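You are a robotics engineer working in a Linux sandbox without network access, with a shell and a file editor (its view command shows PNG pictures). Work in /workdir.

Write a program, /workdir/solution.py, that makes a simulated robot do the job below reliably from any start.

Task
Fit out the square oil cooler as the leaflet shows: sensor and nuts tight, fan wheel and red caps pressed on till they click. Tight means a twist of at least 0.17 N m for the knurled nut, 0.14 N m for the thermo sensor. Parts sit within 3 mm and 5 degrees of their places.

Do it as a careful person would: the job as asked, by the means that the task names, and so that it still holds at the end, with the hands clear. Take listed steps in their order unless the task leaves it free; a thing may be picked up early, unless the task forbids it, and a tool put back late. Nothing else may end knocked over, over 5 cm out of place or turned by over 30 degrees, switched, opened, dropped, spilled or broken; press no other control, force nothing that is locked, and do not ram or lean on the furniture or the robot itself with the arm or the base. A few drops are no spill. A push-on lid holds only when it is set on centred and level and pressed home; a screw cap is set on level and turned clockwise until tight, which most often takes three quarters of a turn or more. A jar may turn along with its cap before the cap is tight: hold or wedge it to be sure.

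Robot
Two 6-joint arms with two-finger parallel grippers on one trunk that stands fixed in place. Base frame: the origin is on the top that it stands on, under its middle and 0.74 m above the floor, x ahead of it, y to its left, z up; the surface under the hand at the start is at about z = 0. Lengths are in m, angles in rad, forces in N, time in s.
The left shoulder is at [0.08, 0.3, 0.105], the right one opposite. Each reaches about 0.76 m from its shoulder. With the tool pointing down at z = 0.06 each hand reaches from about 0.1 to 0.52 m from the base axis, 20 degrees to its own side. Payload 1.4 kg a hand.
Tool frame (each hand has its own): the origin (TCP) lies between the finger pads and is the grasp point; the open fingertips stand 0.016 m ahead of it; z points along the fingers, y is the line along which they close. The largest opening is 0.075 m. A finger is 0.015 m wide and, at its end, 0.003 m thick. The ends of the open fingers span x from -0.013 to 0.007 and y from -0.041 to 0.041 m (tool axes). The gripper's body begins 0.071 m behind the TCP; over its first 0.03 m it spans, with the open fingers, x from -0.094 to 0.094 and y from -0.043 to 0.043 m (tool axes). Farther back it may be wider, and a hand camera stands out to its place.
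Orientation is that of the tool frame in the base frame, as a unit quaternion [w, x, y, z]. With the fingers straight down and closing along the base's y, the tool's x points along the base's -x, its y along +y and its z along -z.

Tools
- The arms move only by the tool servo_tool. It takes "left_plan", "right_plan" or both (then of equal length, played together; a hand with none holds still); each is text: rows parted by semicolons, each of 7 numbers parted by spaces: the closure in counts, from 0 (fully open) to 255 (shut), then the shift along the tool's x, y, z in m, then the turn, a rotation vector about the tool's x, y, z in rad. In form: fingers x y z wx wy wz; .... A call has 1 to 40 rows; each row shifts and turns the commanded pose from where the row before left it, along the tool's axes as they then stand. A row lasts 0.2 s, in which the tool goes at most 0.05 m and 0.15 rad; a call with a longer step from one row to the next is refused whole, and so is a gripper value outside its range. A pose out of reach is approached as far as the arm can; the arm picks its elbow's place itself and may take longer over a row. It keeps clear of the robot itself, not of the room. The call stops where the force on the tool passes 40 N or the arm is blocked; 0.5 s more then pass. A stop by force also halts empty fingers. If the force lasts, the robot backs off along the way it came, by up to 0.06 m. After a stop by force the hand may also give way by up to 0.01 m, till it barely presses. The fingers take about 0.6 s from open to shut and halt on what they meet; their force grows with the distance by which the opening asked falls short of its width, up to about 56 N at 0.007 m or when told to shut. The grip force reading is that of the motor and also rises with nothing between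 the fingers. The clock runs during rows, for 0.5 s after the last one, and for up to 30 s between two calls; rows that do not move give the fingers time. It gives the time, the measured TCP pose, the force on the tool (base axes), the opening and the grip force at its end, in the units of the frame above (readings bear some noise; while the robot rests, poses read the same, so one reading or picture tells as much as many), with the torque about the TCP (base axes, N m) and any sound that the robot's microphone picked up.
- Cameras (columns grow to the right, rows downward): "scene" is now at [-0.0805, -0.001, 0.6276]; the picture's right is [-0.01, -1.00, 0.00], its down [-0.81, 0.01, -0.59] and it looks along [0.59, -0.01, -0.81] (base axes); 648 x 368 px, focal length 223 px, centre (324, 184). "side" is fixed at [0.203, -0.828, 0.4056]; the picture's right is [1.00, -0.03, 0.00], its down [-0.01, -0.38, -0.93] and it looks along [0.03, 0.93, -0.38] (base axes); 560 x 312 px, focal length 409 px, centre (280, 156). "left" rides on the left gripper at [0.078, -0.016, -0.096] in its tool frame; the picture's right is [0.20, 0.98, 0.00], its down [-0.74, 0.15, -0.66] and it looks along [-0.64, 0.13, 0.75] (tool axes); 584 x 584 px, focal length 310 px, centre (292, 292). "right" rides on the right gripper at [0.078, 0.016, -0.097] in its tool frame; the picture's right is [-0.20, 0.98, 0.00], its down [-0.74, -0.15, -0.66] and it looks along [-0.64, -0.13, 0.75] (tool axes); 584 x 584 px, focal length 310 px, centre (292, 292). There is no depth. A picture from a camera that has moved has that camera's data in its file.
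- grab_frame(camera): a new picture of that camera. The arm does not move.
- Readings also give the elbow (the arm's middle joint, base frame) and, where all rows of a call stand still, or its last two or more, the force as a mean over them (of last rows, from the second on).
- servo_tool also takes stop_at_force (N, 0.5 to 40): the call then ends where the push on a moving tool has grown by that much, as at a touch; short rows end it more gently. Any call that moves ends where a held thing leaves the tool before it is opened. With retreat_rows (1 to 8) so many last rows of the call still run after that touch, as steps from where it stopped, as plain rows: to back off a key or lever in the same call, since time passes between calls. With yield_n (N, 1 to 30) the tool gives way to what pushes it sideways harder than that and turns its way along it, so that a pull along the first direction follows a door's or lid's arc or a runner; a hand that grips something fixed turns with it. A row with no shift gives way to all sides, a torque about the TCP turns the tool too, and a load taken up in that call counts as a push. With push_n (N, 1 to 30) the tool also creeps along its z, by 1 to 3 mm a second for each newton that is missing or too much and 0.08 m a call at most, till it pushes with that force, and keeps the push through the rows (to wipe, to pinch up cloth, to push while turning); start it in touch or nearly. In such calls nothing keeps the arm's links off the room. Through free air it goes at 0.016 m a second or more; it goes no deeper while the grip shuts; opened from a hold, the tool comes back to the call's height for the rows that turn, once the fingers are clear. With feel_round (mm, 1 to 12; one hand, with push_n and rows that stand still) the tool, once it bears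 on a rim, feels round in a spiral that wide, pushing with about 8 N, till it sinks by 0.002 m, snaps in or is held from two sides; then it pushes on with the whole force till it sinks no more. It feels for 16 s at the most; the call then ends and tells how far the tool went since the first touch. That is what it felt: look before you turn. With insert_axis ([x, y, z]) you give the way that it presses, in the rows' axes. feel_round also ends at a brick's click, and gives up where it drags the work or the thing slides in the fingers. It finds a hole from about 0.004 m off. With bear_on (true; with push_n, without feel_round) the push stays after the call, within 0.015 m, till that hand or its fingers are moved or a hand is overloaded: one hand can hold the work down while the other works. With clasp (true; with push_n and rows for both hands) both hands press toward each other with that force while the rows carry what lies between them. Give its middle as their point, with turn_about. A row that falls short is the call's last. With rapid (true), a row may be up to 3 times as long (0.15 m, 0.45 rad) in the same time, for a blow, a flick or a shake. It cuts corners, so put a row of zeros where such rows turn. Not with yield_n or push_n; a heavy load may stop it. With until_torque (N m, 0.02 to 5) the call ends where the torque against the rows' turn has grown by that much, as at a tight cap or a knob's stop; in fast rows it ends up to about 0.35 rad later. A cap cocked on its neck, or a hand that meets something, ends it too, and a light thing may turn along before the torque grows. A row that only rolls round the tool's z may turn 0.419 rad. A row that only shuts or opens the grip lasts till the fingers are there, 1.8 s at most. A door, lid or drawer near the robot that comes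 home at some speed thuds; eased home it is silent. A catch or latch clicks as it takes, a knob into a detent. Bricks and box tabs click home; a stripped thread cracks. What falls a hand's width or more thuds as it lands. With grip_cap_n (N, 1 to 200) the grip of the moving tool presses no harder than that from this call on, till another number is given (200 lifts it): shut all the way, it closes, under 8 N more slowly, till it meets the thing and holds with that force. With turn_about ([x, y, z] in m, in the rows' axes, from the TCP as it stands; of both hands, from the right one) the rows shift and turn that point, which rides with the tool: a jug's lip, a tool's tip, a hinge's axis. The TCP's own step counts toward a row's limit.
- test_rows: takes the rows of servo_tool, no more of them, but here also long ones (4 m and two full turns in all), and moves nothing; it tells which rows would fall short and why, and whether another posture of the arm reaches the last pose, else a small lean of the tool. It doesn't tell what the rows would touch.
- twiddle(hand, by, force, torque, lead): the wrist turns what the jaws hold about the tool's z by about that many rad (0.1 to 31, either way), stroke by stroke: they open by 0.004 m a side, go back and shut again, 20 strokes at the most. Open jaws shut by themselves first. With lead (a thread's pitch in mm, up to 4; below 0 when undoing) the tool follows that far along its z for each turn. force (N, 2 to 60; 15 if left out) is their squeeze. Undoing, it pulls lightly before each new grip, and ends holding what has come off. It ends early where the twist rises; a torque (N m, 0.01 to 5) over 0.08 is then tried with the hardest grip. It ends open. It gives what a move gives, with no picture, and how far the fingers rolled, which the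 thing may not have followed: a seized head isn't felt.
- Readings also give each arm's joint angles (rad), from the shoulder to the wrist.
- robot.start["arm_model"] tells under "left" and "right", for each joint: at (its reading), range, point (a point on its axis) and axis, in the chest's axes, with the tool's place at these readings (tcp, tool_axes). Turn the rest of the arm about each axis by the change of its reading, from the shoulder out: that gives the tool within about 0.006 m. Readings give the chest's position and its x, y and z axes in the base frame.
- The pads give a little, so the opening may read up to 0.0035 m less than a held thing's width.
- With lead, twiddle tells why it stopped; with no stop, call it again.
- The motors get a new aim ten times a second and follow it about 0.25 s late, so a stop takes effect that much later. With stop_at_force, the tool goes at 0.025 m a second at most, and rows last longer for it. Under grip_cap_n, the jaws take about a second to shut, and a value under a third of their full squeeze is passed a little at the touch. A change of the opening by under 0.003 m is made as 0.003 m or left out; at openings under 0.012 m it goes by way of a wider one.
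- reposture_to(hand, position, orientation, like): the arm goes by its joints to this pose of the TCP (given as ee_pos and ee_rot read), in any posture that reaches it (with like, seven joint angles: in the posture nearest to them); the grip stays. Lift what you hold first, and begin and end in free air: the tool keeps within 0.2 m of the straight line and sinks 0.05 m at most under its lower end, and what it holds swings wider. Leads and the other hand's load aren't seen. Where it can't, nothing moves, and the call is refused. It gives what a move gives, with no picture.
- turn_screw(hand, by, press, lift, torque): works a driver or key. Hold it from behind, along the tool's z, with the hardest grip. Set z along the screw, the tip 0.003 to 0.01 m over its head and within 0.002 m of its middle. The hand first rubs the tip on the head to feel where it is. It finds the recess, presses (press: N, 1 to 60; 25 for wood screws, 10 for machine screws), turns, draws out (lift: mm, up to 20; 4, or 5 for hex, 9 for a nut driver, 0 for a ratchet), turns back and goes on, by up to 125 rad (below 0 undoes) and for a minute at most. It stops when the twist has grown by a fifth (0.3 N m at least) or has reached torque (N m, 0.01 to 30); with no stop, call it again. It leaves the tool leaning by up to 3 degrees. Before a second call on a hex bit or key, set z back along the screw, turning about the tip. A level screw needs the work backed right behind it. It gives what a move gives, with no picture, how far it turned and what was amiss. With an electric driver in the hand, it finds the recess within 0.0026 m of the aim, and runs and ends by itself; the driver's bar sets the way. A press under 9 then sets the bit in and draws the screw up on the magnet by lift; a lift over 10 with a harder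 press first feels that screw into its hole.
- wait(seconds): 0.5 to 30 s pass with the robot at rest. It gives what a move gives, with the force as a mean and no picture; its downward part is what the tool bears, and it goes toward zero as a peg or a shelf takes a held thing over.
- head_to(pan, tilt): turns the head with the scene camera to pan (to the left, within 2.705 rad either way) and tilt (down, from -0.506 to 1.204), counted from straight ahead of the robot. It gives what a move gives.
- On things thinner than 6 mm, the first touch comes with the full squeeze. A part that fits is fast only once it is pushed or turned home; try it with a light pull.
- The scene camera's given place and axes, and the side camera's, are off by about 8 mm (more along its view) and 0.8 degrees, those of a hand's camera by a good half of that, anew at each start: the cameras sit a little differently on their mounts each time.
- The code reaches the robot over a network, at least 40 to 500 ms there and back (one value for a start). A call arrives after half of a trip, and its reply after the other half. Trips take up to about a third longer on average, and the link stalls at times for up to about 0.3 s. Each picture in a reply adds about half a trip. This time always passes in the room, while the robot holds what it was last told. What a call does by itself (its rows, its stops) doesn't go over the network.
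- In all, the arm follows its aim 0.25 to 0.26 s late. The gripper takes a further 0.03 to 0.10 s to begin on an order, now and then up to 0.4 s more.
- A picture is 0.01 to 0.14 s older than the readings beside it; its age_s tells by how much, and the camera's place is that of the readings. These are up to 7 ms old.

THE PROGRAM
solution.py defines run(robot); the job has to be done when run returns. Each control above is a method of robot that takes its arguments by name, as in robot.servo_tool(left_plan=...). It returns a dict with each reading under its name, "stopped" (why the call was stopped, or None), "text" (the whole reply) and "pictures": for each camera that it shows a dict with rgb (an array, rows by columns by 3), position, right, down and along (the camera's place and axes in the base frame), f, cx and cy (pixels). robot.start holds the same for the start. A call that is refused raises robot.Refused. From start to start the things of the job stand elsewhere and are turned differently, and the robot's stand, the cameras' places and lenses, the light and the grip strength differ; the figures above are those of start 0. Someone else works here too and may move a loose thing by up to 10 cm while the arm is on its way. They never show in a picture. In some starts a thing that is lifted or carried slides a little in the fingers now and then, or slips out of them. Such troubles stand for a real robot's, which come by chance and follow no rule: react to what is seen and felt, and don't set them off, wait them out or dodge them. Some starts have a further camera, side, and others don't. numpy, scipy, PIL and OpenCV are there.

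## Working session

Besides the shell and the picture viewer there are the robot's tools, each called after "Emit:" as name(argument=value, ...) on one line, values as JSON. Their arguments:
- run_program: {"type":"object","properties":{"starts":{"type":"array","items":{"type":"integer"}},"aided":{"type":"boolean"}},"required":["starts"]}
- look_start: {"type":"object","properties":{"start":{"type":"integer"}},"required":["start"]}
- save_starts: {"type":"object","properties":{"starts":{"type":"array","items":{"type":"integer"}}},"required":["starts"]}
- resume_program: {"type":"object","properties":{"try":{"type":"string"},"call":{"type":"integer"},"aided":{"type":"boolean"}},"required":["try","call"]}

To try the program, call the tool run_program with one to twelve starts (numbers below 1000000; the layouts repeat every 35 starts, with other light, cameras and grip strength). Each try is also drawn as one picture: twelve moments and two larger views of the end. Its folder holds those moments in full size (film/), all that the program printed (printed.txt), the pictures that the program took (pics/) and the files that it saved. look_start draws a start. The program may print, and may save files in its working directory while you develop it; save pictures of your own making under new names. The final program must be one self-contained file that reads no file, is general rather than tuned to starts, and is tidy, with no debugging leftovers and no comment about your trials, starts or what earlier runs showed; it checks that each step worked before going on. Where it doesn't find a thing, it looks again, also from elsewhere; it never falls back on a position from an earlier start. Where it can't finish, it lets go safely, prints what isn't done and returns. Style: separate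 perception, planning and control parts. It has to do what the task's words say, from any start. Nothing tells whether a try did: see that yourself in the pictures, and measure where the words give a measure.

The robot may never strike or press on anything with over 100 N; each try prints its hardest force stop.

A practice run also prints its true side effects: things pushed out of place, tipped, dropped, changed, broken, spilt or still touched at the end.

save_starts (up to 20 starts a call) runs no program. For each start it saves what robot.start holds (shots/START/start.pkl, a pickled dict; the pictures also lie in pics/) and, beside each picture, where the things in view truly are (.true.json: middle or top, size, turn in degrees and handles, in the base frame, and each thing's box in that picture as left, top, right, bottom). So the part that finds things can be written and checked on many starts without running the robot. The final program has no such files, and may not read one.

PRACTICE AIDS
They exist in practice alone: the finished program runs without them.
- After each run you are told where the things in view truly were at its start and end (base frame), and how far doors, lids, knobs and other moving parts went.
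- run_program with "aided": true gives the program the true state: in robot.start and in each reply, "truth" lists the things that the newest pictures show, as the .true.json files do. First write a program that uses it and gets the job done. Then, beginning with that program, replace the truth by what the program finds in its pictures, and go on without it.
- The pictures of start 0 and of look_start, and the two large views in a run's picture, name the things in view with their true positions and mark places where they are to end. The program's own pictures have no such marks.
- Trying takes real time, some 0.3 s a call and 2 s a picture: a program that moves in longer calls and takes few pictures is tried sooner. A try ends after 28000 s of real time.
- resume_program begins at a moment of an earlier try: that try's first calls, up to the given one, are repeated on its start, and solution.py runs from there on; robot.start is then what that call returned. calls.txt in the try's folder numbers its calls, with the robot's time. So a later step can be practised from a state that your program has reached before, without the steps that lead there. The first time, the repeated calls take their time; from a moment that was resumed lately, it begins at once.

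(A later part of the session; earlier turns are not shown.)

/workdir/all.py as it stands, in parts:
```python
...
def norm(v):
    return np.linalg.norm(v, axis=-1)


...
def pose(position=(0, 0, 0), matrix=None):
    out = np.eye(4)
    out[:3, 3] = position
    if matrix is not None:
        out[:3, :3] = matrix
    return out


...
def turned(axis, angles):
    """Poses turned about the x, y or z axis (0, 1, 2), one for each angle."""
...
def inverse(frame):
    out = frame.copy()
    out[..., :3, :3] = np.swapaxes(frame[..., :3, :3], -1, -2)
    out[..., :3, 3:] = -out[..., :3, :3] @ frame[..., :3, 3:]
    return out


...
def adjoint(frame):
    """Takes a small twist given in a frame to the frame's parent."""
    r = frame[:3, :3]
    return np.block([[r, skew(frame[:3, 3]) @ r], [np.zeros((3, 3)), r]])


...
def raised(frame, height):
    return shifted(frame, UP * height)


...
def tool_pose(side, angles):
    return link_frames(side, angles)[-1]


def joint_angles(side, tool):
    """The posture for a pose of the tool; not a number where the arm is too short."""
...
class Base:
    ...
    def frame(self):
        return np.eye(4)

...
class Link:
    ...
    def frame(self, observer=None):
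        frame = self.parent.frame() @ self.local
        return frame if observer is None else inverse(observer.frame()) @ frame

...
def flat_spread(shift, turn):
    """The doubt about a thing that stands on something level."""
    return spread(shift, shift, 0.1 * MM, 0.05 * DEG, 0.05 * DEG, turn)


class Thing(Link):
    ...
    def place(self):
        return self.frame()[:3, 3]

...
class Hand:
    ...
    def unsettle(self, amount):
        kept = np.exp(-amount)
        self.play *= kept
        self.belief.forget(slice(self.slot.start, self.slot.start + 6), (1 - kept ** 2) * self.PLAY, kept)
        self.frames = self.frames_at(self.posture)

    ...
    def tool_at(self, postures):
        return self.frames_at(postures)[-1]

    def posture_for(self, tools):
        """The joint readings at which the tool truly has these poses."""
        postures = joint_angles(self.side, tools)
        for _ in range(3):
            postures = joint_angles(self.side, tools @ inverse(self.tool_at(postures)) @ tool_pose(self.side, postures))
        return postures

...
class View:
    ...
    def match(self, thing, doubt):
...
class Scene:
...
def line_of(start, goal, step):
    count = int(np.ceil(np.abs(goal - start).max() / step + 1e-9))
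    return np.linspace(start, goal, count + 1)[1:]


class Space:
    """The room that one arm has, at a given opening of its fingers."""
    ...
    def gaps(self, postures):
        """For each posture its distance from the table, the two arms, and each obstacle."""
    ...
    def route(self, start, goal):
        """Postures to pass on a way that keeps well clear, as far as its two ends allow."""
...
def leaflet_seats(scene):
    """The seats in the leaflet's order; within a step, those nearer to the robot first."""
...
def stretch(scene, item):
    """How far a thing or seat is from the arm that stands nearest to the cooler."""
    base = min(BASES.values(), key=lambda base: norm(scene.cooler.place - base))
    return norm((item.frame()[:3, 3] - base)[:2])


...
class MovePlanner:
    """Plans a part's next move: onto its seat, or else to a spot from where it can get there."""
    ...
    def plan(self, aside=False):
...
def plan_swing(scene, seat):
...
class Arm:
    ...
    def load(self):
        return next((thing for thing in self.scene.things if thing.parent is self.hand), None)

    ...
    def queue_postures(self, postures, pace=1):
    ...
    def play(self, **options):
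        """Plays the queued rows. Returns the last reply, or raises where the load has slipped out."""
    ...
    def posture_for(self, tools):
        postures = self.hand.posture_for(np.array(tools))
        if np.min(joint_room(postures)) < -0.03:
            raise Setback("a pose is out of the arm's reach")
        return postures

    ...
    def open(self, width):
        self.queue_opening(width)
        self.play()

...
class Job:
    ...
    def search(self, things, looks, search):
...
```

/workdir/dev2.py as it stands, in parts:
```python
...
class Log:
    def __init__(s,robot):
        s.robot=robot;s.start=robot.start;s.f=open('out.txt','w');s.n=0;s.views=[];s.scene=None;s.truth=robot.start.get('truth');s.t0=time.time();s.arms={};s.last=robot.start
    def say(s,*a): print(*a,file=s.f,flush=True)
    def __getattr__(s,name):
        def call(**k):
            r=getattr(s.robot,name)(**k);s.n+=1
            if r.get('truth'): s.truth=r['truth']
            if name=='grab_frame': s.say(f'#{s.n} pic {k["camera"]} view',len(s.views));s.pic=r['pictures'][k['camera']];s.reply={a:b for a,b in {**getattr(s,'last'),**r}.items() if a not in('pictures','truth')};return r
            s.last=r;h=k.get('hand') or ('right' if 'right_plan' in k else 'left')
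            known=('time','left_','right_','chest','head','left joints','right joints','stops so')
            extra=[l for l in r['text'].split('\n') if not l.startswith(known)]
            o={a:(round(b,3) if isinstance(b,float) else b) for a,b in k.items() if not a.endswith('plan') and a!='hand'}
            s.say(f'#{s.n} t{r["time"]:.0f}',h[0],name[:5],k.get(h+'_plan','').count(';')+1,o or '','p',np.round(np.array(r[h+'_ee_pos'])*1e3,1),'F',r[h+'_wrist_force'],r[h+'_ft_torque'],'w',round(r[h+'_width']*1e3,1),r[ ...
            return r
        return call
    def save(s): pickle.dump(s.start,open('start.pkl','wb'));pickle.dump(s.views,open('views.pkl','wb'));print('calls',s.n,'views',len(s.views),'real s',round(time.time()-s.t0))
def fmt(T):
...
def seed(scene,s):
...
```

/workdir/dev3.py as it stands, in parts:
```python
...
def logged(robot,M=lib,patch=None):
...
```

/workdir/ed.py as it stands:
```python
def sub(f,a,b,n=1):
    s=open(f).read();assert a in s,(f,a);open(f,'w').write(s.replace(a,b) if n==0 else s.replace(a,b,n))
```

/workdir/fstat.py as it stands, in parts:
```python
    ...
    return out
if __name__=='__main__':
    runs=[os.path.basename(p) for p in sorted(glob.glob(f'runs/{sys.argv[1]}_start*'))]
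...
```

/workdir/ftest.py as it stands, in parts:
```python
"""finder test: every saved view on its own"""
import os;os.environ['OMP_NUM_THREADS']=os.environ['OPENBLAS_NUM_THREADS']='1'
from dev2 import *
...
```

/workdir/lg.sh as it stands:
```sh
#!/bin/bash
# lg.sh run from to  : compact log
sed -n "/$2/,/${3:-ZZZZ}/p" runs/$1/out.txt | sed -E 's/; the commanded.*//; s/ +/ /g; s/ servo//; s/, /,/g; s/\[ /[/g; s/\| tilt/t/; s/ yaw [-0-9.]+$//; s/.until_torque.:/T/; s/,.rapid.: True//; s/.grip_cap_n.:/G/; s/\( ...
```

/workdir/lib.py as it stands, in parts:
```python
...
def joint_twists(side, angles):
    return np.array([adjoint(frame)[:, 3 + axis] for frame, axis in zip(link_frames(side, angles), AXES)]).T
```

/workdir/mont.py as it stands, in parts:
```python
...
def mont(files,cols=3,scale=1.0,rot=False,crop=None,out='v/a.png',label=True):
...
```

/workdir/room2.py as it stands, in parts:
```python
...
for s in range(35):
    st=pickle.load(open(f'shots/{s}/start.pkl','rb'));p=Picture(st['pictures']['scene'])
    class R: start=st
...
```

```bash
cd /workdir && f(){ ./lg.sh $1 '^#1 ' | grep -B$3 -A${4:-0} -m${5:-1} "$2" | cut -c1-150; echo; }; f 016_start3 "guard is not to be seen" 4 0 2; f 016_start0 "sensor is not where" 7; f 016_start0 "motor slipped" 3 1;  f 016_start0 "cooler is not where" 14; f 016_start1 "cap is not home" 14 3; f 016_start1 "spacer is not to be" 5 8
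```

```text
#347 view 81 oil cooler ok 0.58 0.27 sur 1.1 d[-0.1 3.1 0.3] (320.8 287.9 -0.1 t -0.0 0.0 yaw -90.3) true [328. 289.] z[0. 138.] tilt 0
 fan shroud ok 0.53 0.55 sur 2.4 d[0.6 -0.5 0.1] (321.3 288.1 57.3 t 0.1 0.1 yaw -0.2) true [329. 289.] z[57. 117.] tilt 0
 fan motor ok 0.51 0.10 sur 0.6 d[0.1 0. -0. ] (321.4 288.0 61.2 t 0.2 0.2 yaw 10.0) true [328. 289.] z[61. 101.] tilt 0
 fan guard NO 0.49 0.74 sur 0.2 d[0. 0. 0.] (319.2 286.4 157.5 t 0.5 0.4 yaw 89.5) true [325. 287.] z[156. 175.] tilt 0
PRINT Trying again: the fan guard is not to be seen in the fingers.
--
#350 view 82 oil cooler ok 0.60 0.26 sur 1.4 d[-0.3 0.2 0. ] (320.8 287.9 -0.1 t -0.0 0.0 yaw -90.3) true [328. 289.] z[0. 138.] tilt 0
 fan shroud ok 0.54 0.56 sur 1.8 d[0.2 -0.3 0.1] (321.3 288.0 57.3 t 0.1 0.1 yaw -0.2) true [329. 289.] z[57. 117.] tilt 0
 fan motor NO 0.45 0.11 sur 0.6 d[0. 0. 0.] (321.5 287.9 61.2 t 0.2 0.2 yaw 10.0) true [328. 289.] z[61. 101.] tilt 0
 fan guard NO 0.48 0.74 sur 0.3 d[0. 0. 0.] (320.9 287.4 157.0 t 0.4 0.3 yaw 89.5) true [327. 288.] z[156. 174.] tilt 0
PRINT Trying again: the fan guard is not to be seen in the fingers.

#25 t77 l 17 p [283.5 298.9 278.1] F [0.5,-1.9,-0.8] [0.03,0.01,0.04] w 74.9 0.1 
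#26 t80 r 11 p [383.4 -293.7 74.4] F [0.7,-0.2,1.3] [-0.01,0.05,-0.07] w 39.0 0.0 
#27 view 9 thermo sensor NO 0.01 1.00 sur 0.5 d[0. 0. 0.] (385.1 -287.8 -0.0 t -0.0 0.0 yaw 36.3) true [430. -231.] z[0. 35.] tilt 0
 burnt insulator ok 0.66 1.00 sur 0.7 d[0.7 0.6 0.2] (419.4 -405.8 0.0 t 0.0 -0.0 yaw 0.3) 
 knurled nut ok 0.79 0.75 sur 0.5 d[0.1 -0.1 -0.1] (416.7 -336.5 0.0 t 0.0 0.0 yaw -0.1) true [418. -341.] z[0. 16.] tilt 0
 knurled nut ok 0.79 0.67 sur 0.5 d[-0.3 0.3 0.2] (451.2 -261.6 0.0 t -0.0 0.0 yaw 0.8) true [452. -266.] z[0. 16.] tilt 0
 FOUND thermo sensor (427.9 -227.0 -0.0 t -0.0 -0.0 yaw 35.6) true [430. -231.] z[0. 35.] tilt 0
PRINT Trying again: the thermo sensor is not where it was.

#230 t434 l 5 p [441.3 263.3 70.2] F [-0.5,0.4,-4.5] [0.01,-0.04,0.02] w 46.0 37.9  lag [-1.9 0.5 -8. ]
PLAN left score 0.64 lean 5 seat [0. 0. 4.] cpu 0.0
#231 t436 l 20 p [428.4 263.9 213.7] F [0.0,-0.9,0.9] [0.02,0.0,0.05] w 17.2 0.1 ['stopped in row 6 : the held thing left the tool
PRINT Trying again: the fan motor slipped out of the fingers.
#232 t437 l 1 p [428.4 264. 213.4] F [0.5,0.1,-0.3] [0.01,0.01,0.01] w 35.5 0.0 

#280 t513 l 12 p [284.7 298.5 276.7] F [0.2,-1.7,-3.1] [0.04,-0.04,-0.02] w 52.3 0.0 
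#281 t516 r 13 p [238.9 -226.4 53. ] F [1.9,-0.2,1.4] [-0.06,0.07,-0.04] w 53.4 0.1 
#282 view 66 fan guard ok 0.65 0.86 sur 1.4 d[-0.3 -3.9 -1.4] (242.0 -217.8 -0.0 t 0.0 0.0 yaw -14.9) true [243. -223.] z[0. 17.] tilt 0
#283 t518 r 4 p [238. -230.7 32.2] F [0.1,0.6,0.6] [-0.06,0.07,-0.08] w 53.4 0.1  lag [-1.2 0.3 -0.7]
#284 view 67 fan guard ok 0.59 0.85 sur 0.6 d[0.8 -0.8 0.1] (241.8 -218.0 -0.0 t 0.0 0.0 yaw -14.9) true [243. -223.] z[0. 17.] tilt 0
#285 t520 r 3 p [239.6 -231.3 21.4] F [-0.1,0.0,1.4] [-0.01,0.08,0.0] w 53.4 0.0  lag [-0.2 0.5 -1.2]
#286 t521 r 2 p [240.1 -231.3 19.3] F [-0.3,-0.1,1.0] [0.0,0.03,-0.02] w 53.4 0.0  lag [0.2 0.4 -0.1]
#287 t523 r 1 {G 45} p [239.9 -231.3 18. ] F [1.5,0.8,2.6] [0.01,0.01,-0.06] w 35.9 44.7 
#288 t524 r 4 p [237.7 -231.5 49.5] F [1.7,-0.6,-1.8] [0.04,-0.08,0.05] w 35.9 44.4  lag [-2.6 0.2 -1.3]
PLAN right score 0.73 lean 25 seat [0. 0. 117.] cpu 0.0
#289 t528 r 18 p [268.3 107.2 185.4] F [-2.5,-4.8,-2.7] [-0.05,0.07,0.01] w 35.9 44.4 
#290 view 68 oil cooler NO 0.47 0.12 sur 1.3 d[0. 0. 0.] (259.4 127.6 -0.1 t 0.1 0.0 yaw -179.7) true [262. 124.] z[0. 138.] tilt 0
 fan shroud NO 0.49 0.36 sur 1.6 d[0. 0. 0.] (259.4 127.2 57.6 t -0.3 -0.1 yaw 0.4) true [261. 124.] z[57. 117.] tilt 0
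 fan motor NO 0.45 0.13 sur 0.7 d[0. 0. 0.] (259.3 127.8 61.4 t -0.2 -0.3 yaw -39.3) true [261. 124.] z[61. 101.] tilt 0
PRINT Trying again: the oil cooler is not where it was.

#84 t189 l 7 p [268.9 201.8 72.9] F [0.3,-0.3,12.1] [-0.4,-0.28,0.05] w 25.0 24.1  lag [0.9 0.2 11.9]
#85 t190 l 3 p [268.5 200.9 72.3] F [2.3,-0.2,15.9] [-0.27,0.05,0.1] w 25.0 23.7  lag [0.7 -0.3 16.3]
#86 t192 l 3 p [268.4 200.7 71.8] F [1.1,0.3,20.2] [-0.24,0.05,0.1] w 25.0 24.3  lag [0.6 -0.4 20.8]
#87 t193 l 3 p [268.8 200.2 71. ] F [0.3,-0.4,23.7] [-0.23,0.06,0.09] w 25.0 24.6  lag [1. -0.8 25. ]
#88 t195 l 3 p [267.6 200.5 69.8] F [0.5,1.2,25.5] [-0.26,-0.08,0.05] w 25.0 24.0  lag [-0.2 -0.5 28.8]
#89 t196 l 3 p [267.1 200.4 67. ] F [0.4,0.4,28.1] [-0.23,-0.06,0.05] w 25.0 24.2  lag [-0.7 -0.5 32. ]
#90 t198 l 3 p [267. 200.2 66.2] F [-1.0,-1.0,31.8] [-0.22,-0.01,0.09] w 25.0 24.4  lag [-0.8 -0.7 37.2]
#91 t199 l 4 p [267.1 199.9 65.4] F [-0.8,1.4,37.7] [-0.37,-0.21,0.05] w 25.0 24.2  lag [-0.7 -0.9 44.4]
#92 t201 l 6 p [268.2 200.3 72.4] F [-4.7,2.5,0.3] [-0.22,-0.34,0.0] w 25.0 24.5  lag [0.4 -0.6 7. ]
RELEASE (-0.7 -0.9 1.5 t 1.0 1.4 yaw -59.6)
#93 t202 l 1 p [269.1 200.5 72.9] F [0.1,1.9,1.5] [-0.11,0.01,0.08] w 36.0 0.2 
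#94 t204 l 3 p [267.6 201.8 84.8] F [-2.9,1.7,-1.4] [0.01,-0.04,0.02] w 36.2 0.0  lag [-0.1 0.8 -2.4]
#95 view 19 oil cooler ok 0.65 0.57 sur 1.0 d[0.9 1.3 0.3] (246.5 84.0 0.0 t -0.0 -0.0 yaw 97.9) true [247. 86.] z[0. 138.] tilt 0
 port cap ok 0.85 1.00 sur 1.2 d[0.4 -0.8 0.2] (271.2 202.1 51.8 t -0.0 -0.0 yaw 38.3) true [271. 205.] z[52. 68.] tilt 0
PRINT Trying again: the port cap is not home.
#96 t206 l 1 p [267.7 201.5 84.9] F [-0.2,0.6,-0.9] [0.03,-0.05,0.01] w 36.2 0.1 
#97 t207 l 3 p [267.7 202.4 110.8] F [-0.8,-0.2,-1.5] [-0.02,-0.05,0.05] w 36.2 0.2  lag [0.1 0.6 -4. ]
#98 t208 r 1 p [281.5 -300.3 275.8] F [-0.3,1.5,-0.7] [-0.01,0.0,0.02] w 75.0 0.0 

#149 t287 l 3 p [375.9 130.7 49.6] F [0.4,0.8,-3.6] [-0.08,-0.06,-0.03] w 18.4 18.7  lag [-0.9 1. -2.2]
PLAN left score 0.81 lean 10 seat [72. 72. 45.] cpu 0.0
#150 t291 l 17 p [157.9 146.6 178.6] F [2.5,-1.1,0.9] [-0.03,-0.06,0.02] w 18.4 19.1 
#151 view 32 oil cooler ok 0.57 0.66 sur 0.8 d[-0.3 0.5 0.1] (245.8 83.8 0.0 t 0.0 -0.0 yaw 97.9) true [247. 86.] z[0. 138.] tilt 0
 rubber spacer NO 0.46 0.75 sur 0.4 d[0. 0. 0.] (164.6 145.4 157.7 t -0.5 0.1 yaw -52.0) true [165. 148.] z[156. 169.] tilt 1
PRINT Trying again: the rubber spacer is not to be seen in the fingers.
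#152 t293 r 1 p [281.8 -300.9 279.5] F [0.5,0.1,-0.8] [-0.02,-0.03,0.06] w 36.3 0.1 
PLAN left score 0.81 lean 10 seat [72. 72. 45.] cpu 0.0
#153 t295 l 2 p [158. 147.5 178.1] F [-0.9,-1.0,0.2] [0.08,0.0,0.05] w 18.4 19.2 
#154 view 33 oil cooler ok 0.55 0.65 sur 0.9 d[0.9 -1.1 -0.1] (245.9 83.8 0.0 t 0.0 -0.0 yaw 97.9) true [247. 86.] z[0. 138.] tilt 0
 rubber spacer NO 0.44 0.75 sur 0.7 d[0. 0. 0.] (164.1 145.7 157.4 t -0.3 -0.1 yaw -52.4) true [165. 149.] z[156. 169.] tilt 1
PRINT Trying again: the rubber spacer is not to be seen in the fingers.
#155 t297 r 1 p [281.7 -300.9 279.6] F [0.0,1.4,-1.6] [0.05,-0.05,0.07] w 36.3 0.2 
PLAN left score 0.81 lean 10 RELAY [-37. 536. 0.] cpu 0.4
```

```bash
cd /workdir && ./lg.sh 016_start1 '^#79 ' '^#84 '; ./lg.sh 016_start1 '^#98 ' '^#122 ' | grep -v "cooler\| ok " | cut -c1-130; grep -B2 -A9 "^#233 " runs/016_start0/out.txt | grep -i motor | cut -c1-150; for r in 0 1 3; do ./lg.sh 016_start$r '^#1 ' | awk '/^TAKE/{if(n)printf "%s:%d ",n,c; n=$3;c=0} / view /{c++} END{print ""}'; done
```

```text
#79 t181 l 3 p [268.3 201.3 94.5] F [1.0,-1.7,2.2] [0.03,0.01,0.06] w 25.0 24.6  lag [0.7 -0.4 1.4]
#80 t182 l 3 p [268.7 201.1 87.6] F [-0.3,-0.3,1.3] [0.01,0.04,0.01] w 25.0 24.4  lag [1.1 -0.4 -0.5]
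#81 view 18 oil cooler ok 0.64 0.60 sur 0.7 d[0.4 -0.6 0.1] (246.5 84.0 0.0 t -0.0 -0.0 yaw 97.9) true [247. 86.] z[0. 138.] tilt 0
 port cap ok 0.91 0.77 sur 1.5 d[0.3 -0.1 -0.2] (271.4 201.7 68.2 t -0.4 -0.3 yaw 37.8) true [271. 204.] z[69. 85.] tilt 0
#82 t185 l 3 p [267.4 202.4 85.9] F [-0.7,-0.8,0.4] [0.03,0.02,0.02] w 25.0 24.7  lag [-0.5 0.5 0.4]
#83 t187 l 7 p [268.7 202.2 77.3] F [-0.3,-1.1,1.2] [0.06,0.01,-0.01] w 25.0 24.5  lag [0.7 0.4 0.3]
#84 t189 l 7 p [268.9 201.8 72.9] F [0.3,-0.3,12.1] [-0.4,-0.28,0.05] w 25.0 24.1 
#98 t208 r 1 p [281.5 -300.3 275.8] F [-0.3,1.5,-0.7] [-0.01,0.0,0.02] w 75.0 0.0 
TAKE port cap (271.2 202.1 51.8 t -0.0 -0.0 yaw 38.3) real 330 cpu 25
PLAN left score 0.65 lean 5 seat [114. -40. 52.] cpu 0.5
#99 t210 l 3 p [267.6 201.8 104.7] F [3.4,-2.1,1.2] [0.03,0.08,0.01] w 42.1 0.0 
#101 t212 l 3 p [267.9 201.6 88.3] F [1.4,-0.6,1.1] [0.02,0.05,0.06] w 42.1 0.1  lag [-0.3 -0.3 -1. ]
#103 t214 l 3 p [266.7 201.9 77.9] F [0.5,0.1,2.8] [0.01,0.03,-0.02] w 42.1 0.0  lag [-1.1 -0. -0.2]
#104 t215 l 2 p [267.8 201.2 74.4] F [-1.4,-0.6,0.4] [0.01,0.07,0.01] w 42.1 0.1  lag [0.1 -0.6 -0.3]
#105 t217 l 1 {G 28} p [267.6 201.6 73.8] F [-0.1,-0.8,1.1] [0.05,-0.01,0.0] w 25.0 24.6 
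#106 t219 l 4 p [266.8 202.7 105.1] F [-0.5,-0.3,-1.5] [0.0,-0.06,-0.01] w 25.6 0.0  lag [-0.8 0.6 -1.7]
PLAN left score 0.77 lean 5 seat [114. -40. 52.] cpu 0.0
#107 t220 l 2 p [265.6 202.5 105. ] F [1.0,-0.4,-1.2] [-0.01,-0.03,0.03] w 25.0 24.7 
#109 t222 l 3 p [268.2 200.3 99.7] F [1.0,0.6,2.0] [0.02,0.0,0.03] w 25.0 24.7  lag [1.1 -1.2 3.3]
#110 t224 l 3 p [267.6 200.2 91.3] F [-0.5,0.9,1.3] [0.04,0.04,0.01] w 25.0 24.1  lag [0.5 -1.2 -0.1]
#112 t226 l 3 p [266.4 201.7 87.9] F [0.2,-0.9,1.8] [0.01,0.01,0.03] w 25.0 24.7  lag [-0.6 0.2 -0.6]
#113 t228 l 7 p [267.5 201.1 80. ] F [0.0,-0.1,1.1] [0.01,0.0,0.02] w 25.0 24.6  lag [0.5 -0.4 -0. ]
#114 t230 l 7 p [268.1 201.6 72.3] F [2.2,-0.8,10.2] [0.02,0.13,0.01] w 25.0 24.5 ['heard: snap'] lag [1. 0.2 8.3]
#115 t231 l 2 p [268. 201.7 72.9] F [-1.5,0.4,-3.3] [0.04,-0.03,0.01] w 25.0 24.6  lag [0.9 0.3 0.6]
RELEASE (0.3 -0.9 -1.0 t -0.1 0.1 yaw -60.0)
#116 t233 l 1 p [268.1 201.6 72.8] F [-1.6,-0.2,-1.3] [0.03,-0.04,0.02] w 36.2 0.0 
#117 t234 l 3 p [266.9 202.6 92.3] F [0.4,-0.7,-2.8] [-0.03,-0.04,0.03] w 36.2 0.1  lag [-0.1 1. -2. ]
TAKE port cap (476.0 6.3 0.0 t -0.0 -0.0 yaw 0.0) real 379 cpu 27
PLAN right score 0.69 lean 15 seat [-114. -40. 52.] cpu 0.3
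#119 t238 l 12 p [283.5 299.3 278.7] F [0.3,-0.8,-0.5] [0.01,-0.03,-0.04] w 36.2 0.1 
#120 t243 r 20 p [482.1 8.2 67.9] F [2.2,1.0,1.0] [-0.05,0.03,-0.02] w 42.0 0.1 
#122 t245 r 3 p [468.8 10.8 32.6] F [7.0,6.2,0.5] [-0.04,0.03,-0.01] w 42.0 0.1 
PRINT Trying again: the fan motor slipped out of the fingers.
SEARCH ['fan motor']
    FOUND fan motor (446.7 277.0 -0.0 | tilt 0.0 -0.0 yaw 0.0) true [449. 273.] z[ 0. 40.] tilt 0 yaw 159.0
TAKE fan motor (446.7 277.0 -0.0 | tilt 0.0 -0.0 yaw 0.0) real 743 cpu 46
sensor:1 sensor:8 cap:5 cap:5 spacer:5 spacer:5 spacer:5 spacer:5 shroud:5 motor:3 motor:5 wheel:5 
sensor:8 cap:5 cap:5 cap:5 
sensor:8 cap:5 cap:5 spacer:5 spacer:5 spacer:5 spacer:9 shroud:3 shroud:5 motor:5 wheel:13 guard:6 guard:6 guard:6 nut:8 nut:8 nut:8 
```

```bash
cd /workdir && cat > cfit.py <<'E'
from dev2 import *
from scipy.optimize import nnls
A=[];b=[]
for run in glob.glob('runs/016_*'):
    Vw=pickle.load(open(run+'/views.pkl','rb'));L=open(run+'/out.txt').read().split('\n')
    for l,n in zip(L,L[1:]):
        m=re.match(r'#(\d+) t\d+ (\w) servo.* F (\[.*?\]) (\[.*?\])',l)
        if m and n.startswith('   lag') and 'stopped' not in l:
            w=np.r_[eval(m[3]),eval(m[4])];lag=np.array(n.split('[')[1].strip(']').split(),float)*MM
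            if norm(w[:3])<8: continue
            side={'l':'left','r':'right'}[m[2]];q=[v for v in Vw if v['n']<int(m[1])][-1]['hands'][side][0]
            J=adjoint(pose(-tool_pose(side,q)[:3,3]))@joint_twists(side,q)
            A.append(J[:3]*(J.T@w));b.append(lag)
A=np.vstack(A);b=np.concatenate(b);c=nnls(A,b)[0];print(len(b),c*1e3,1/(c+1e-9),np.std(A@c-b),np.sqrt(np.diag(np.linalg.inv(A.T@A)))*np.std(A@c-b)*1e3)
E
python cfit.py
```

```text
102 [ 0.   17.1   0.6   0.    0.   48.62] [1.00e+09 5.85e+01 1.68e+03 1.00e+09 1.00e+09 2.06e+01] 0.004976495074191307 [  9.92   1.26   0.8    3.3   67.73 346.97]
```

```bash
cd /workdir && sed -i 's/            A.append(J\[:3\]/            if norm(w[:3])>15 and int(m[1])%2: print(run[-1],m[1],q,"tau",J.T@w,"dq",np.linalg.solve(J,np.r_[lag,0,0,0])*1e3)\n            A.append(J[:3]/' cfit.py && python cfit.py
```

```text
3 329 [-0.   -0.57  0.72  0.69 -0.07  0.09] tau [ 0.1  -3.81 -3.57  0.57  0.07  0.02] dq [ -0.57   4.02 -71.79  67.74   0.38  -0.42]
3 331 [-0.   -0.57  0.72  0.69 -0.07  0.09] tau [ 0.06 -5.41 -5.5   0.41 -0.07 -0.03] dq [  -3.36    8.39 -111.47  102.91    2.24   -2.51]
0 273 [-0.74  0.04  0.14  1.27 -0.02  0.08] tau [ 0.01 -3.75 -4.03  0.05 -0.05  0.02] dq [ -3.07   2.08 -79.22  77.08   0.38  -3.05]
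0 275 [-0.74  0.04  0.14  1.27 -0.02  0.08] tau [ 0.27 -5.38 -5.25  0.46 -0.04  0.04] dq [  -4.2     1.69 -113.37  111.6     0.52   -4.17]
1 85 [-0.46 -0.01  0.41  1.14 -0.04  0.25] tau [ 0.29 -3.47 -4.08 -0.03 -0.06 -0.07] dq [  0.15  -6.94 -58.57  65.52  -0.     0.15]
1 87 [-0.46 -0.01  0.41  1.14 -0.04  0.25] tau [ 0.04 -5.05 -5.24  0.68 -0.17 -0.13] dq [ -1.02 -10.34 -90.13 100.43   0.03  -1.02]
1 89 [-0.46 -0.01  0.41  1.14 -0.04  0.25] tau [ 0.17 -6.09 -6.21  0.79  0.02 -0.06] dq [  -2.83  -20.87 -107.83  128.58    0.09   -2.83]
1 91 [-0.46 -0.01  0.41  1.14 -0.04  0.25] tau [ 0.26 -8.28 -8.04  1.3   0.06 -0.07] dq [  -4.16  -27.69 -150.86  178.38    0.13   -4.16]
102 [ 0.   17.1   0.6   0.    0.   48.62] [1.00e+09 5.85e+01 1.68e+03 1.00e+09 1.00e+09 2.06e+01] 0.004976495074191307 [  9.92   1.26   0.8    3.3   67.73 346.97]
```

```bash
cd /workdir && ls runs/016_start1; sed -n 100,104p runs/016_start1/calls.txt | cut -c1-400; grep -n "heard" runs/01[0-4]*/out.txt | cut -c1-200 | head
```

```text
calls.txt
film
film.png
out.txt
pics
printed.txt
solution.py
start.pkl
views.pkl
100 210.3 s grab_frame
101 211.9 s servo_tool
102 212.2 s grab_frame
103 214.2 s servo_tool
104 215.4 s servo_tool
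runs/013_start13/out.txt:216:#167 t280 l servo 2  p [268.7 243.4 112.3] F [-3.3, -1.4, 21.5] [0.3, -0.05, -0.01] w 40.2 36.7 ['heard: snap']
```

```bash
cd /workdir && cat > ptest.py <<'E'
"""plans the whole job on every layout, kinematically"""
import os;os.environ['OMP_NUM_THREADS']=os.environ['OPENBLAS_NUM_THREADS']='1'
from dev2 import *
from multiprocessing import Pool
class R: pass
def make(s):
    r=R();r.start=pickle.load(open(f'shots/{s}/start.pkl','rb'));sc=Scene(r);seed(sc,s)
    for h in sc.hands.values(): h.posture=PARKED.copy();h.unsettle(0)
    return sc
def go(sc,h,T,w):
    q=h.posture_for(T);h.width=w;way=Space(sc,h,w).route(h.posture,q);h.posture=q;h.unsettle(0);return len(way)
def one(s):
    sc=make(s);out=[];t0=time.time()
    for seat in leaflet_seats(sc):
        loose=[t for t in sc.all(seat.kind) if t.parent is sc.base and t.known]
        if not loose: out.append('?');continue
        t=min(loose,key=lambda t:stretch(sc,t));txt=seat.kind.name.split()[1][:2];hold=HOLDS[t.kind]
        try:
            for _ in range(4):
                p=MovePlanner(sc,t,seat);m=p.plan();txt+='%s%d'%(m.hand.side[0].upper(),m.score*10);h=m.hand
                go(sc,h,raised(t.frame()@m.grip,p.clear+HOVER),hold.opening)
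                t.put(h,inverse(m.grip),flat_spread(0,0));m=MovePlanner(sc,t,seat).plan()
                go(sc,h,raised(m.seat.frame(m.turn),m.seat.entry+HOVER)@m.grip,hold.width)
                t.put(m.seat.host,pose(m.seat.place)@turned(2,m.turn),flat_spread(0,0))
                if m.seat is seat: break
            else: txt+=' LOOP'
            seat.thing=t
            if t.kind in PITCHES: w=plan_swing(sc,seat);txt+='/%d'%((w.first-w.last)/DEG/10+.5)
        except Setback as e:
            txt+=' FAIL(%s %s)'%(str(e)[:16],np.round(t.place[:2],2));t.put(seat.host,pose(seat.place),flat_spread(0,0))
            for h in sc.hands.values(): h.posture=PARKED.copy()
        out.append(txt)
    return '%d %.0fs '%(s,time.time()-t0)+' '.join(x for x in out if re.search(r'[LR][0-2]|FAIL|LOOP|/\d$|\?',x))
if __name__=='__main__':
    for l in Pool(2).imap(one,eval(sys.argv[1]) if sys.argv[1:] else range(35)): print(l)
E
time python ptest.py
```

```text
0 8s spL7 FAIL(no free way for  [ 0.32 -0.01])
1 8s 
2 5s 
3 6s 
4 5s 
5 6s 
6 4s 
7 6s wh FAIL(there is no way  [0.62 0.61])
8 10s caL7 FAIL(no free way for  [0.34 0.14])
9 4s sp FAIL(there is no way  [0.62 0.02])
10 5s 
11 26s spL0L0L0L0 LOOP nuL5/8 nu FAIL(there is no way  [ 0.63 -0.06])
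12 4s nu FAIL(there is no way  [ 0.69 -0.08])
13 5s 
14 6s sp FAIL(there is no way  [ 0.53 -0.1 ]) sp FAIL(there is no way  [ 0.62 -0.11]) nu FAIL(there is no way  [ 0.47 -0.1 ]) nuL4 FAIL(no free way for  [ 0.25 -0.26])
15 5s 
16 4s 
17 4s 
18 5s 
19 4s se FAIL(there is no way  [0.59 0.02])
20 4s 
21 5s 
22 6s guL7 FAIL(no free way for  [ 0.22 -0.18])
23 4s 
24 4s 
25 9s nuR2/17
26 4s wh FAIL(there is no way  [0.62 0.82])
27 5s nu FAIL(there is no way  [ 0.55 -0.02])
28 4s nu FAIL(there is no way  [0.7  0.04])
29 8s se FAIL(there is no way  [0.66 0.02]) nuR2L8/19
30 5s 
31 5s 
32 8s 
33 5s 
34 5s 
real	1m49.839s
user	3m4.508s
sys	0m27.648s
```

```bash
cd /workdir && cat leaf.json | python -c "
import json,sys;d=json.load(sys.stdin)
import numpy as np
YL=np.array([55,55,65,75,55,65,60,75,65,75,65,65,65,70,55,65,55,65,55,75,55,55,60,65,55,65,95,70,75,75,75,60,60,65,65])/100
for s in (6,7,9,11,12,14,19,27,28,29): print(s,[(round(x,3),round(y+YL[s],3)) for x,y in d[str(s)]])"; grep -h -m3 -E "leaflet ok|bench ok" runs/015_start14/out.txt runs/015_start27/out.txt runs/015_start6/out.txt| cut -c1-100; python - <<'E'
import cv2,os
from mont import mont
ims=[]
for s in (9,11,12,14,19,29):
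    im=cv2.imread(f'shots/{s}/pics/000_scene.png');ims.append(im[40:220,190:470])
for s in (7,26,28):
    im=cv2.imread(f'shots/{s}/pics/000_scene.png');ims.append(im[40:220,60:340] if s!=28 else im[40:220,190:470])
mont(ims,3,2)
E
```

```text
6 [(0.539, np.float64(0.121)), (0.501, np.float64(-0.512)), (0.003, np.float64(0.608))]
7 [(0.532, np.float64(0.277)), (0.499, np.float64(-0.362)), (0.007, np.float64(0.745))]
9 [(0.532, np.float64(0.256)), (0.502, np.float64(-0.36)), (0.011, np.float64(0.75))]
11 [(0.532, np.float64(0.176)), (0.502, np.float64(-0.462)), (0.001, np.float64(0.652))]
12 [(0.546, np.float64(0.175)), (0.503, np.float64(-0.461)), (0.004, np.float64(0.651))]
14 [(0.47, np.float64(0.096)), (0.484, np.float64(-0.57)), (-0.019, np.float64(0.546))]
19 [(0.532, np.float64(0.277)), (0.5, np.float64(-0.361)), (0.008, np.float64(0.749))]
27 [(0.487, np.float64(0.211)), (0.443, np.float64(-0.422)), (-0.036, np.float64(0.699))]
28 [(0.538, np.float64(0.299)), (0.501, np.float64(-0.36)), (0.007, np.float64(0.749))]
29 [(0.538, np.float64(0.277)), (0.499, np.float64(-0.359)), (0.003, np.float64(0.749))]
    bench ok sup 0.83 share 0.30 sur 1.6 d[-17.8  -5.    5.7] (-48.7 605.8 0.0 | tilt 0.0 -0.0 yaw -
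    leaflet ok sup 0.98 share 0.30 sur 1.0 d[8.6 6.3 1.5] (472.2 142.0 0.0 | tilt -0.0 0.0 yaw -0.2)
    bench ok sup 0.92 share 0.30 sur 0.5 d[-5.3 -3.1  1.7] (-48.7 712.9 0.0 | tilt 0.0 -0.0 yaw 0.1)
    leaflet ok sup 0.90 share 0.35 sur 0.9 d[2.  5.6 2.4] (484.8 236.7 -0.0 | tilt 0.0 -0.0 yaw 1.5)
    bench ok sup 0.91 share 0.38 sur 1.3 d[-5.6 24.4 14.6] (10.9 610.5 0.0 | tilt 0.0 -0.0 yaw -0.4)
```

View /workdir/v/a.png

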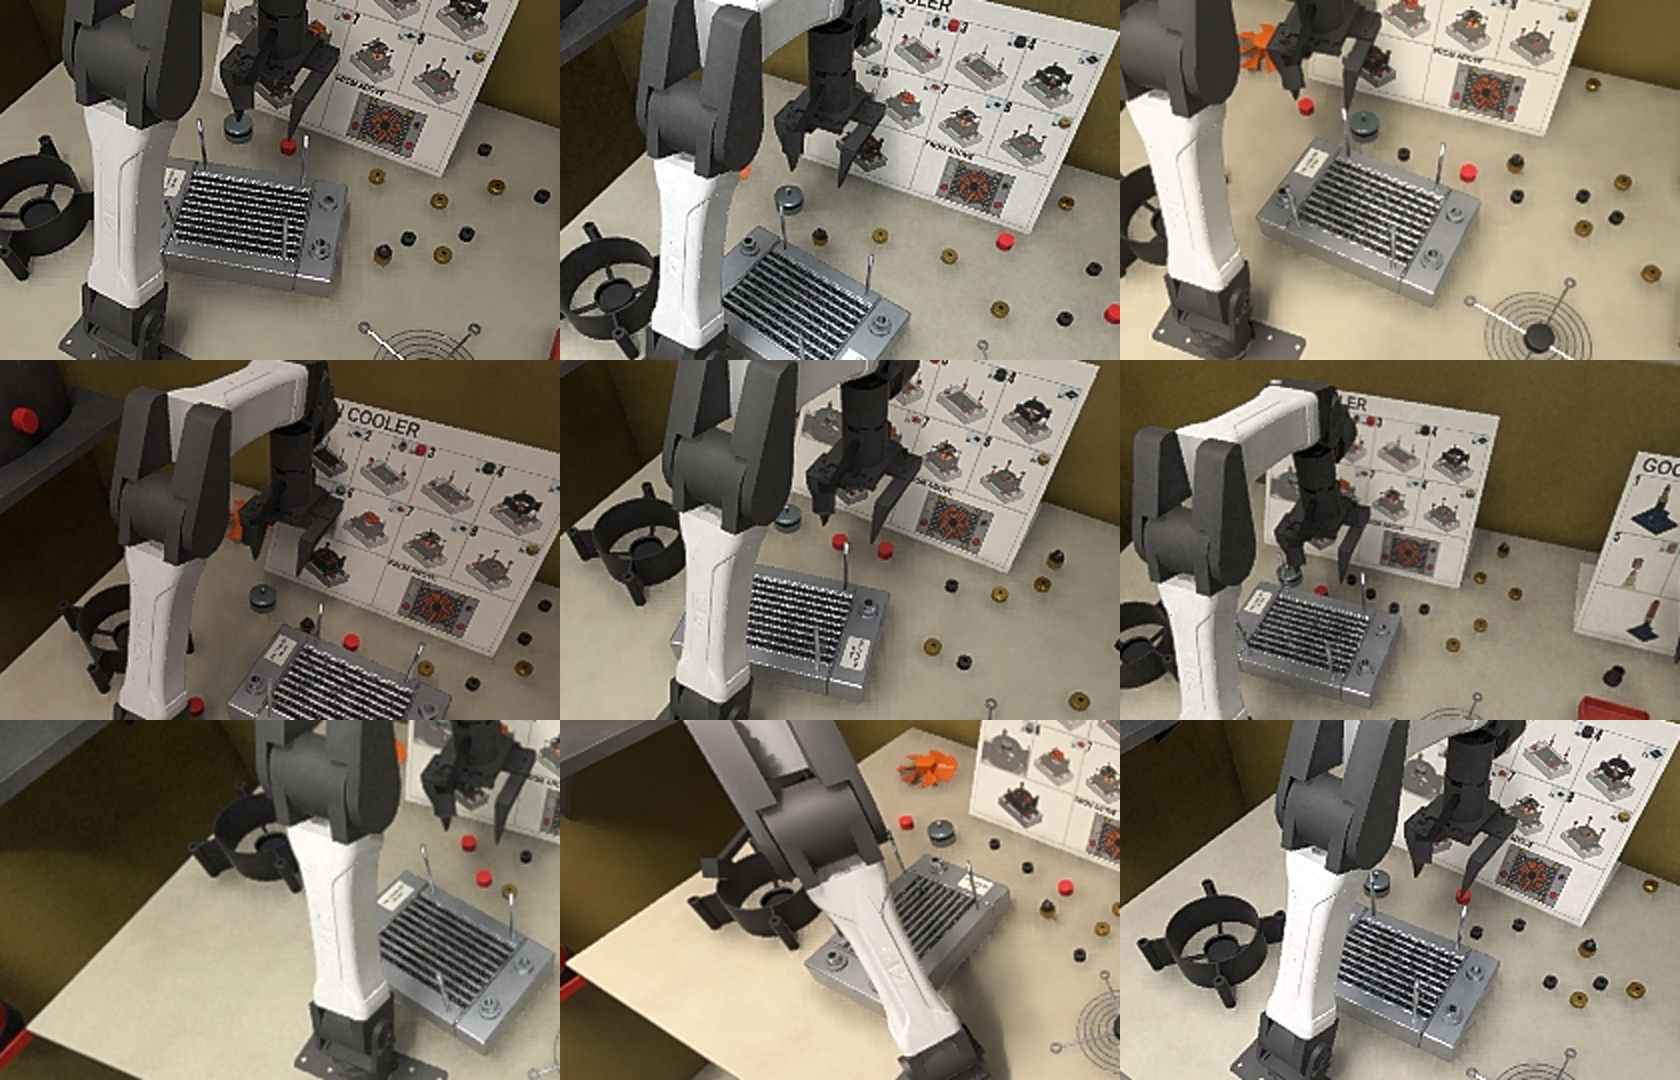

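```bash
cd /workdir && python - <<'E'
import json
from ed import sub
d=json.load(open('leaf.json'));d['14']=[[.483,-.463],[.451,-1.111]];d['27']=[[.485,-.476],[.451,-1.111]];json.dump(d,open('leaf.json','w'))
sub('dev2.py','65,65,65,70,55,65,55,65','65,65,65,70,60,65,55,65')
E
cat > t2.py <<'E'
from ptest import *
import ptest
ro=Space.route
def route(self,a,b):
    try: return ro(self,a,b)
    except Setback:
        print('start',a,self.hand.tool_at(a)[:3,3],'goal',b,self.hand.tool_at(b)[:3,3],len(self.load))
        for e in (a,b):
            g=self.gaps(np.array([e+LIFT*x for x in (0,.03,.06,.1,.2,.3)]));k=np.flatnonzero(g.min(0)<.025);print(k,np.round(g[:,k].T*1e3))
        raise
Space.route=route
for s in (0,8,22): print(one(s))
E
python t2.py
```

```text
start [-0.88  0.44 -0.    0.87  0.   -0.05] [ 0.31 -0.01  0.05] goal [-0.67 -0.46  0.37  1.41  0.07 -0.31] [0.19 0.2  0.18] 1
[35 36] [[19. 19. 18. 21. 36. 58.]
 [19. 18. 21. 27. 37. 54.]]
[ 6 38] [[38. 36. 34. 31. 25. 20.]
 [20. 24. 29. 35. 49. 64.]]
0 7s spL7 FAIL(no free way for  [ 0.32 -0.01])
start [-0.34 -0.5   0.7   1.37 -0.01  0.55] [0.17 0.28 0.1 ] goal [-0.49  0.39  0.07  1.11 -0.01 -0.06] [0.34 0.14 0.05] 0
[ 6 37 93] [[28. 27. 26. 25. 22. 19.]
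 [16. 16. 18. 21. 27. 35.]
 [23. 25. 27. 30. 37. 45.]]
[94] [[ 22.  31.  39.  51.  82. 113.]]
8 9s caL7 FAIL(no free way for  [0.34 0.14])
start [-0.67  0.14 -0.02  1.37 -0.02  0.08] [0.28 0.12 0.15] goal [-1.25  1.04 -1.06  1.4   0.17 -0.79] [ 0.22 -0.18  0.05] 0
[88] [[ 25.  32.  40.  51.  76. 101.]]
[ 1 82] [[ 16.   8.   3.  -4.  -3.  30.]
 [ 23.  36.  49.  68. 115. 162.]]
22 6s guL7 FAIL(no free way for  [ 0.22 -0.18])
```

```bash
cd /workdir && python - <<'E'
from ed import sub
sub('dev2.py',"s.arms={};s.last=robot.start","s.arms={};s.last=robot.start;s.calls=[]")
sub('dev2.py',"            if name=='grab_frame': s.say(","            s.calls.append((s.n,name,k,{a:b for a,b in r.items() if a not in('pictures','truth')},{h:a.aim for h,a in s.arms.items()}))\n            if name=='grab_frame' and 'heard' in r['text']: s.say('HEARD',r['text'])\n            if name=='grab_frame': s.say(")
sub('dev2.py',"def save(s): ","def save(s): pickle.dump(s.calls,open('calls.pkl','wb'));")
sub('dev3.py',"    J=M.Job\n","""    J=M.Job;ini=J.__init__
    def init(self,r): ini(self,r);log.arms={a.side:a for a in self.arms.values()};log.job=self
    J.__init__=init
""")
E
cat > solution.py <<'E'
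import sys; sys.path.insert(0,'/workdir')
import dev3
from lib import *
def patch(M,log):
    def run(robot):
        job=Job(robot);arm=job.arms[job.scene.hands['right']];rng=np.random.default_rng(0)
        q=arm.hand.posture+np.array([0,-.3,0,-.3,0,0]);arm.queue_postures(line_of(arm.wanted,q,.06));arm.play()
        for i in range(40):
            arm.queue_postures(line_of(arm.wanted,q+rng.uniform(-.1,.1,6),.05).tolist()+[]) if 0 else arm.queue_postures(line_of(arm.wanted,q+rng.uniform(-.1,.1,6),.05))
            arm.queue_postures([arm.wanted]*6);arm.play()
    M.run=run
def run(robot): dev3.logged(robot,patch=patch)
E
```

```text
(no output)
```

Emit:
run_program(starts=[0], aided=true)

```text
start 0: the program ran to its end; ended at 102 s after 41 calls; force stops 0; side effects: none; picture: runs/017_start0/film.png
truly, at the start (base frame, m): square oil cooler middle [0.262, 0.125, 0.069], turned 180.0 degrees; fan shroud middle [0.276, 0.411, 0.03], turned -175.0 degrees; fan motor middle [0.445, 0.263, 0.02], turned 154.0 degrees; fan guard middle [0.243, -0.223, 0.009], turned 75.0 degrees; rubber spacer middle [0.459, 0.041, 0.006], turned -30.0 degrees; rubber spacer middle [0.352, -0.054, 0.006], turned 100.0 degrees; rubber spacer middle [0.316, -0.013, 0.006], turned -168.0 degrees; rubber spacer middle [0.404, -0.021, 0.006], turned -141.0 degrees; fan wheel middle [0.497, 0.45, 0.012], turned -87.0 degrees; knurled nut middle [0.475, 0.173, 0.008], turned -56.0 degrees; knurled nut middle [0.418, -0.341, 0.008], turned 57.0 degrees; knurled nut middle [0.487, 0.108, 0.008], turned 65.0 degrees; knurled nut middle [0.452, -0.266, 0.008], turned -95.0 degrees; port cap middle [0.246, 0.289, 0.008], turned -82.0 degrees; port cap middle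 [0.191, -0.036, 0.008], turned -151.0 degrees; thermo sensor middle [0.386, -0.292, 0.018], turned 96.0 degrees
truly, at the end (base frame, m): square oil cooler middle [0.262, 0.125, 0.069], turned 180.0 degrees; fan shroud middle [0.276, 0.411, 0.03], turned -175.0 degrees; fan motor middle [0.445, 0.263, 0.02], turned 154.0 degrees; fan guard middle [0.243, -0.223, 0.009], turned 75.0 degrees; rubber spacer middle [0.459, 0.041, 0.006], turned -30.0 degrees; rubber spacer middle [0.352, -0.054, 0.006], turned 100.0 degrees; rubber spacer middle [0.316, -0.013, 0.006], turned -168.0 degrees; rubber spacer middle [0.404, -0.021, 0.006], turned -141.0 degrees; fan wheel middle [0.497, 0.45, 0.012], turned -87.0 degrees; knurled nut middle [0.475, 0.173, 0.008], turned -56.0 degrees; knurled nut middle [0.418, -0.341, 0.008], turned 57.0 degrees; knurled nut middle [0.487, 0.108, 0.008], turned 65.0 degrees; knurled nut middle [0.452, -0.266, 0.008], turned -95.0 degrees; port cap middle [0.246, 0.289, 0.008], turned -82.0 degrees; port cap middle [0.191, -0.036, 0.008], turned -151.0 degrees; thermo sensor middle [0.386, -0.292, 0.018], turned 96.0 degrees
calls 41 views 0 real s 99
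```

```bash
cd /workdir && cat > cfit.py <<'E'
from dev2 import *
T=[];D=[]
for run in glob.glob(f'runs/{sys.argv[1]}*'):
    for n,name,k,r,aims in pickle.load(open(run+'/calls.pkl','rb')):
        if name!='servo_tool' or r['stopped']: continue
        side='left' if 'left_plan' in k else 'right'
        P=pose(r[side+'_ee_pos'],Rotation.from_quat(np.roll(r[side+'_ee_rot'],-1)).as_matrix());q=joint_angles(side,P)
        J=adjoint(pose(-P[:3,3]))@joint_twists(side,q);w=np.r_[r[side+'_wrist_force'],r[side+'_ft_torque']]
        if norm(w[:3])>float(sys.argv[2]): T.append(J.T@w);D.append(q-joint_angles(side,aims[side]))
T=np.array(T);D=np.array(D)
for j in range(6):
    p=np.polyfit(D[:,j],T[:,j],1);print(j,p,'sd dq',D[:,j].std().round(4),'res',(T[:,j]-np.polyval(p,D[:,j])).std().round(3),len(T))
E
python cfit.py 017 0
```

```text
0 [23.96 -0.02] sd dq 0.0047 res 0.173 41
1 [1.05 0.04] sd dq 0.0122 res 0.469 41
2 [27.15 -0.02] sd dq 0.0156 res 0.625 41
3 [0.59 0.  ] sd dq 0.0108 res 0.537 41
4 [ 3.94 -0.03] sd dq 0.0071 res 0.094 41
5 [ 5.19 -0.01] sd dq 0.0086 res 0.031 41
```

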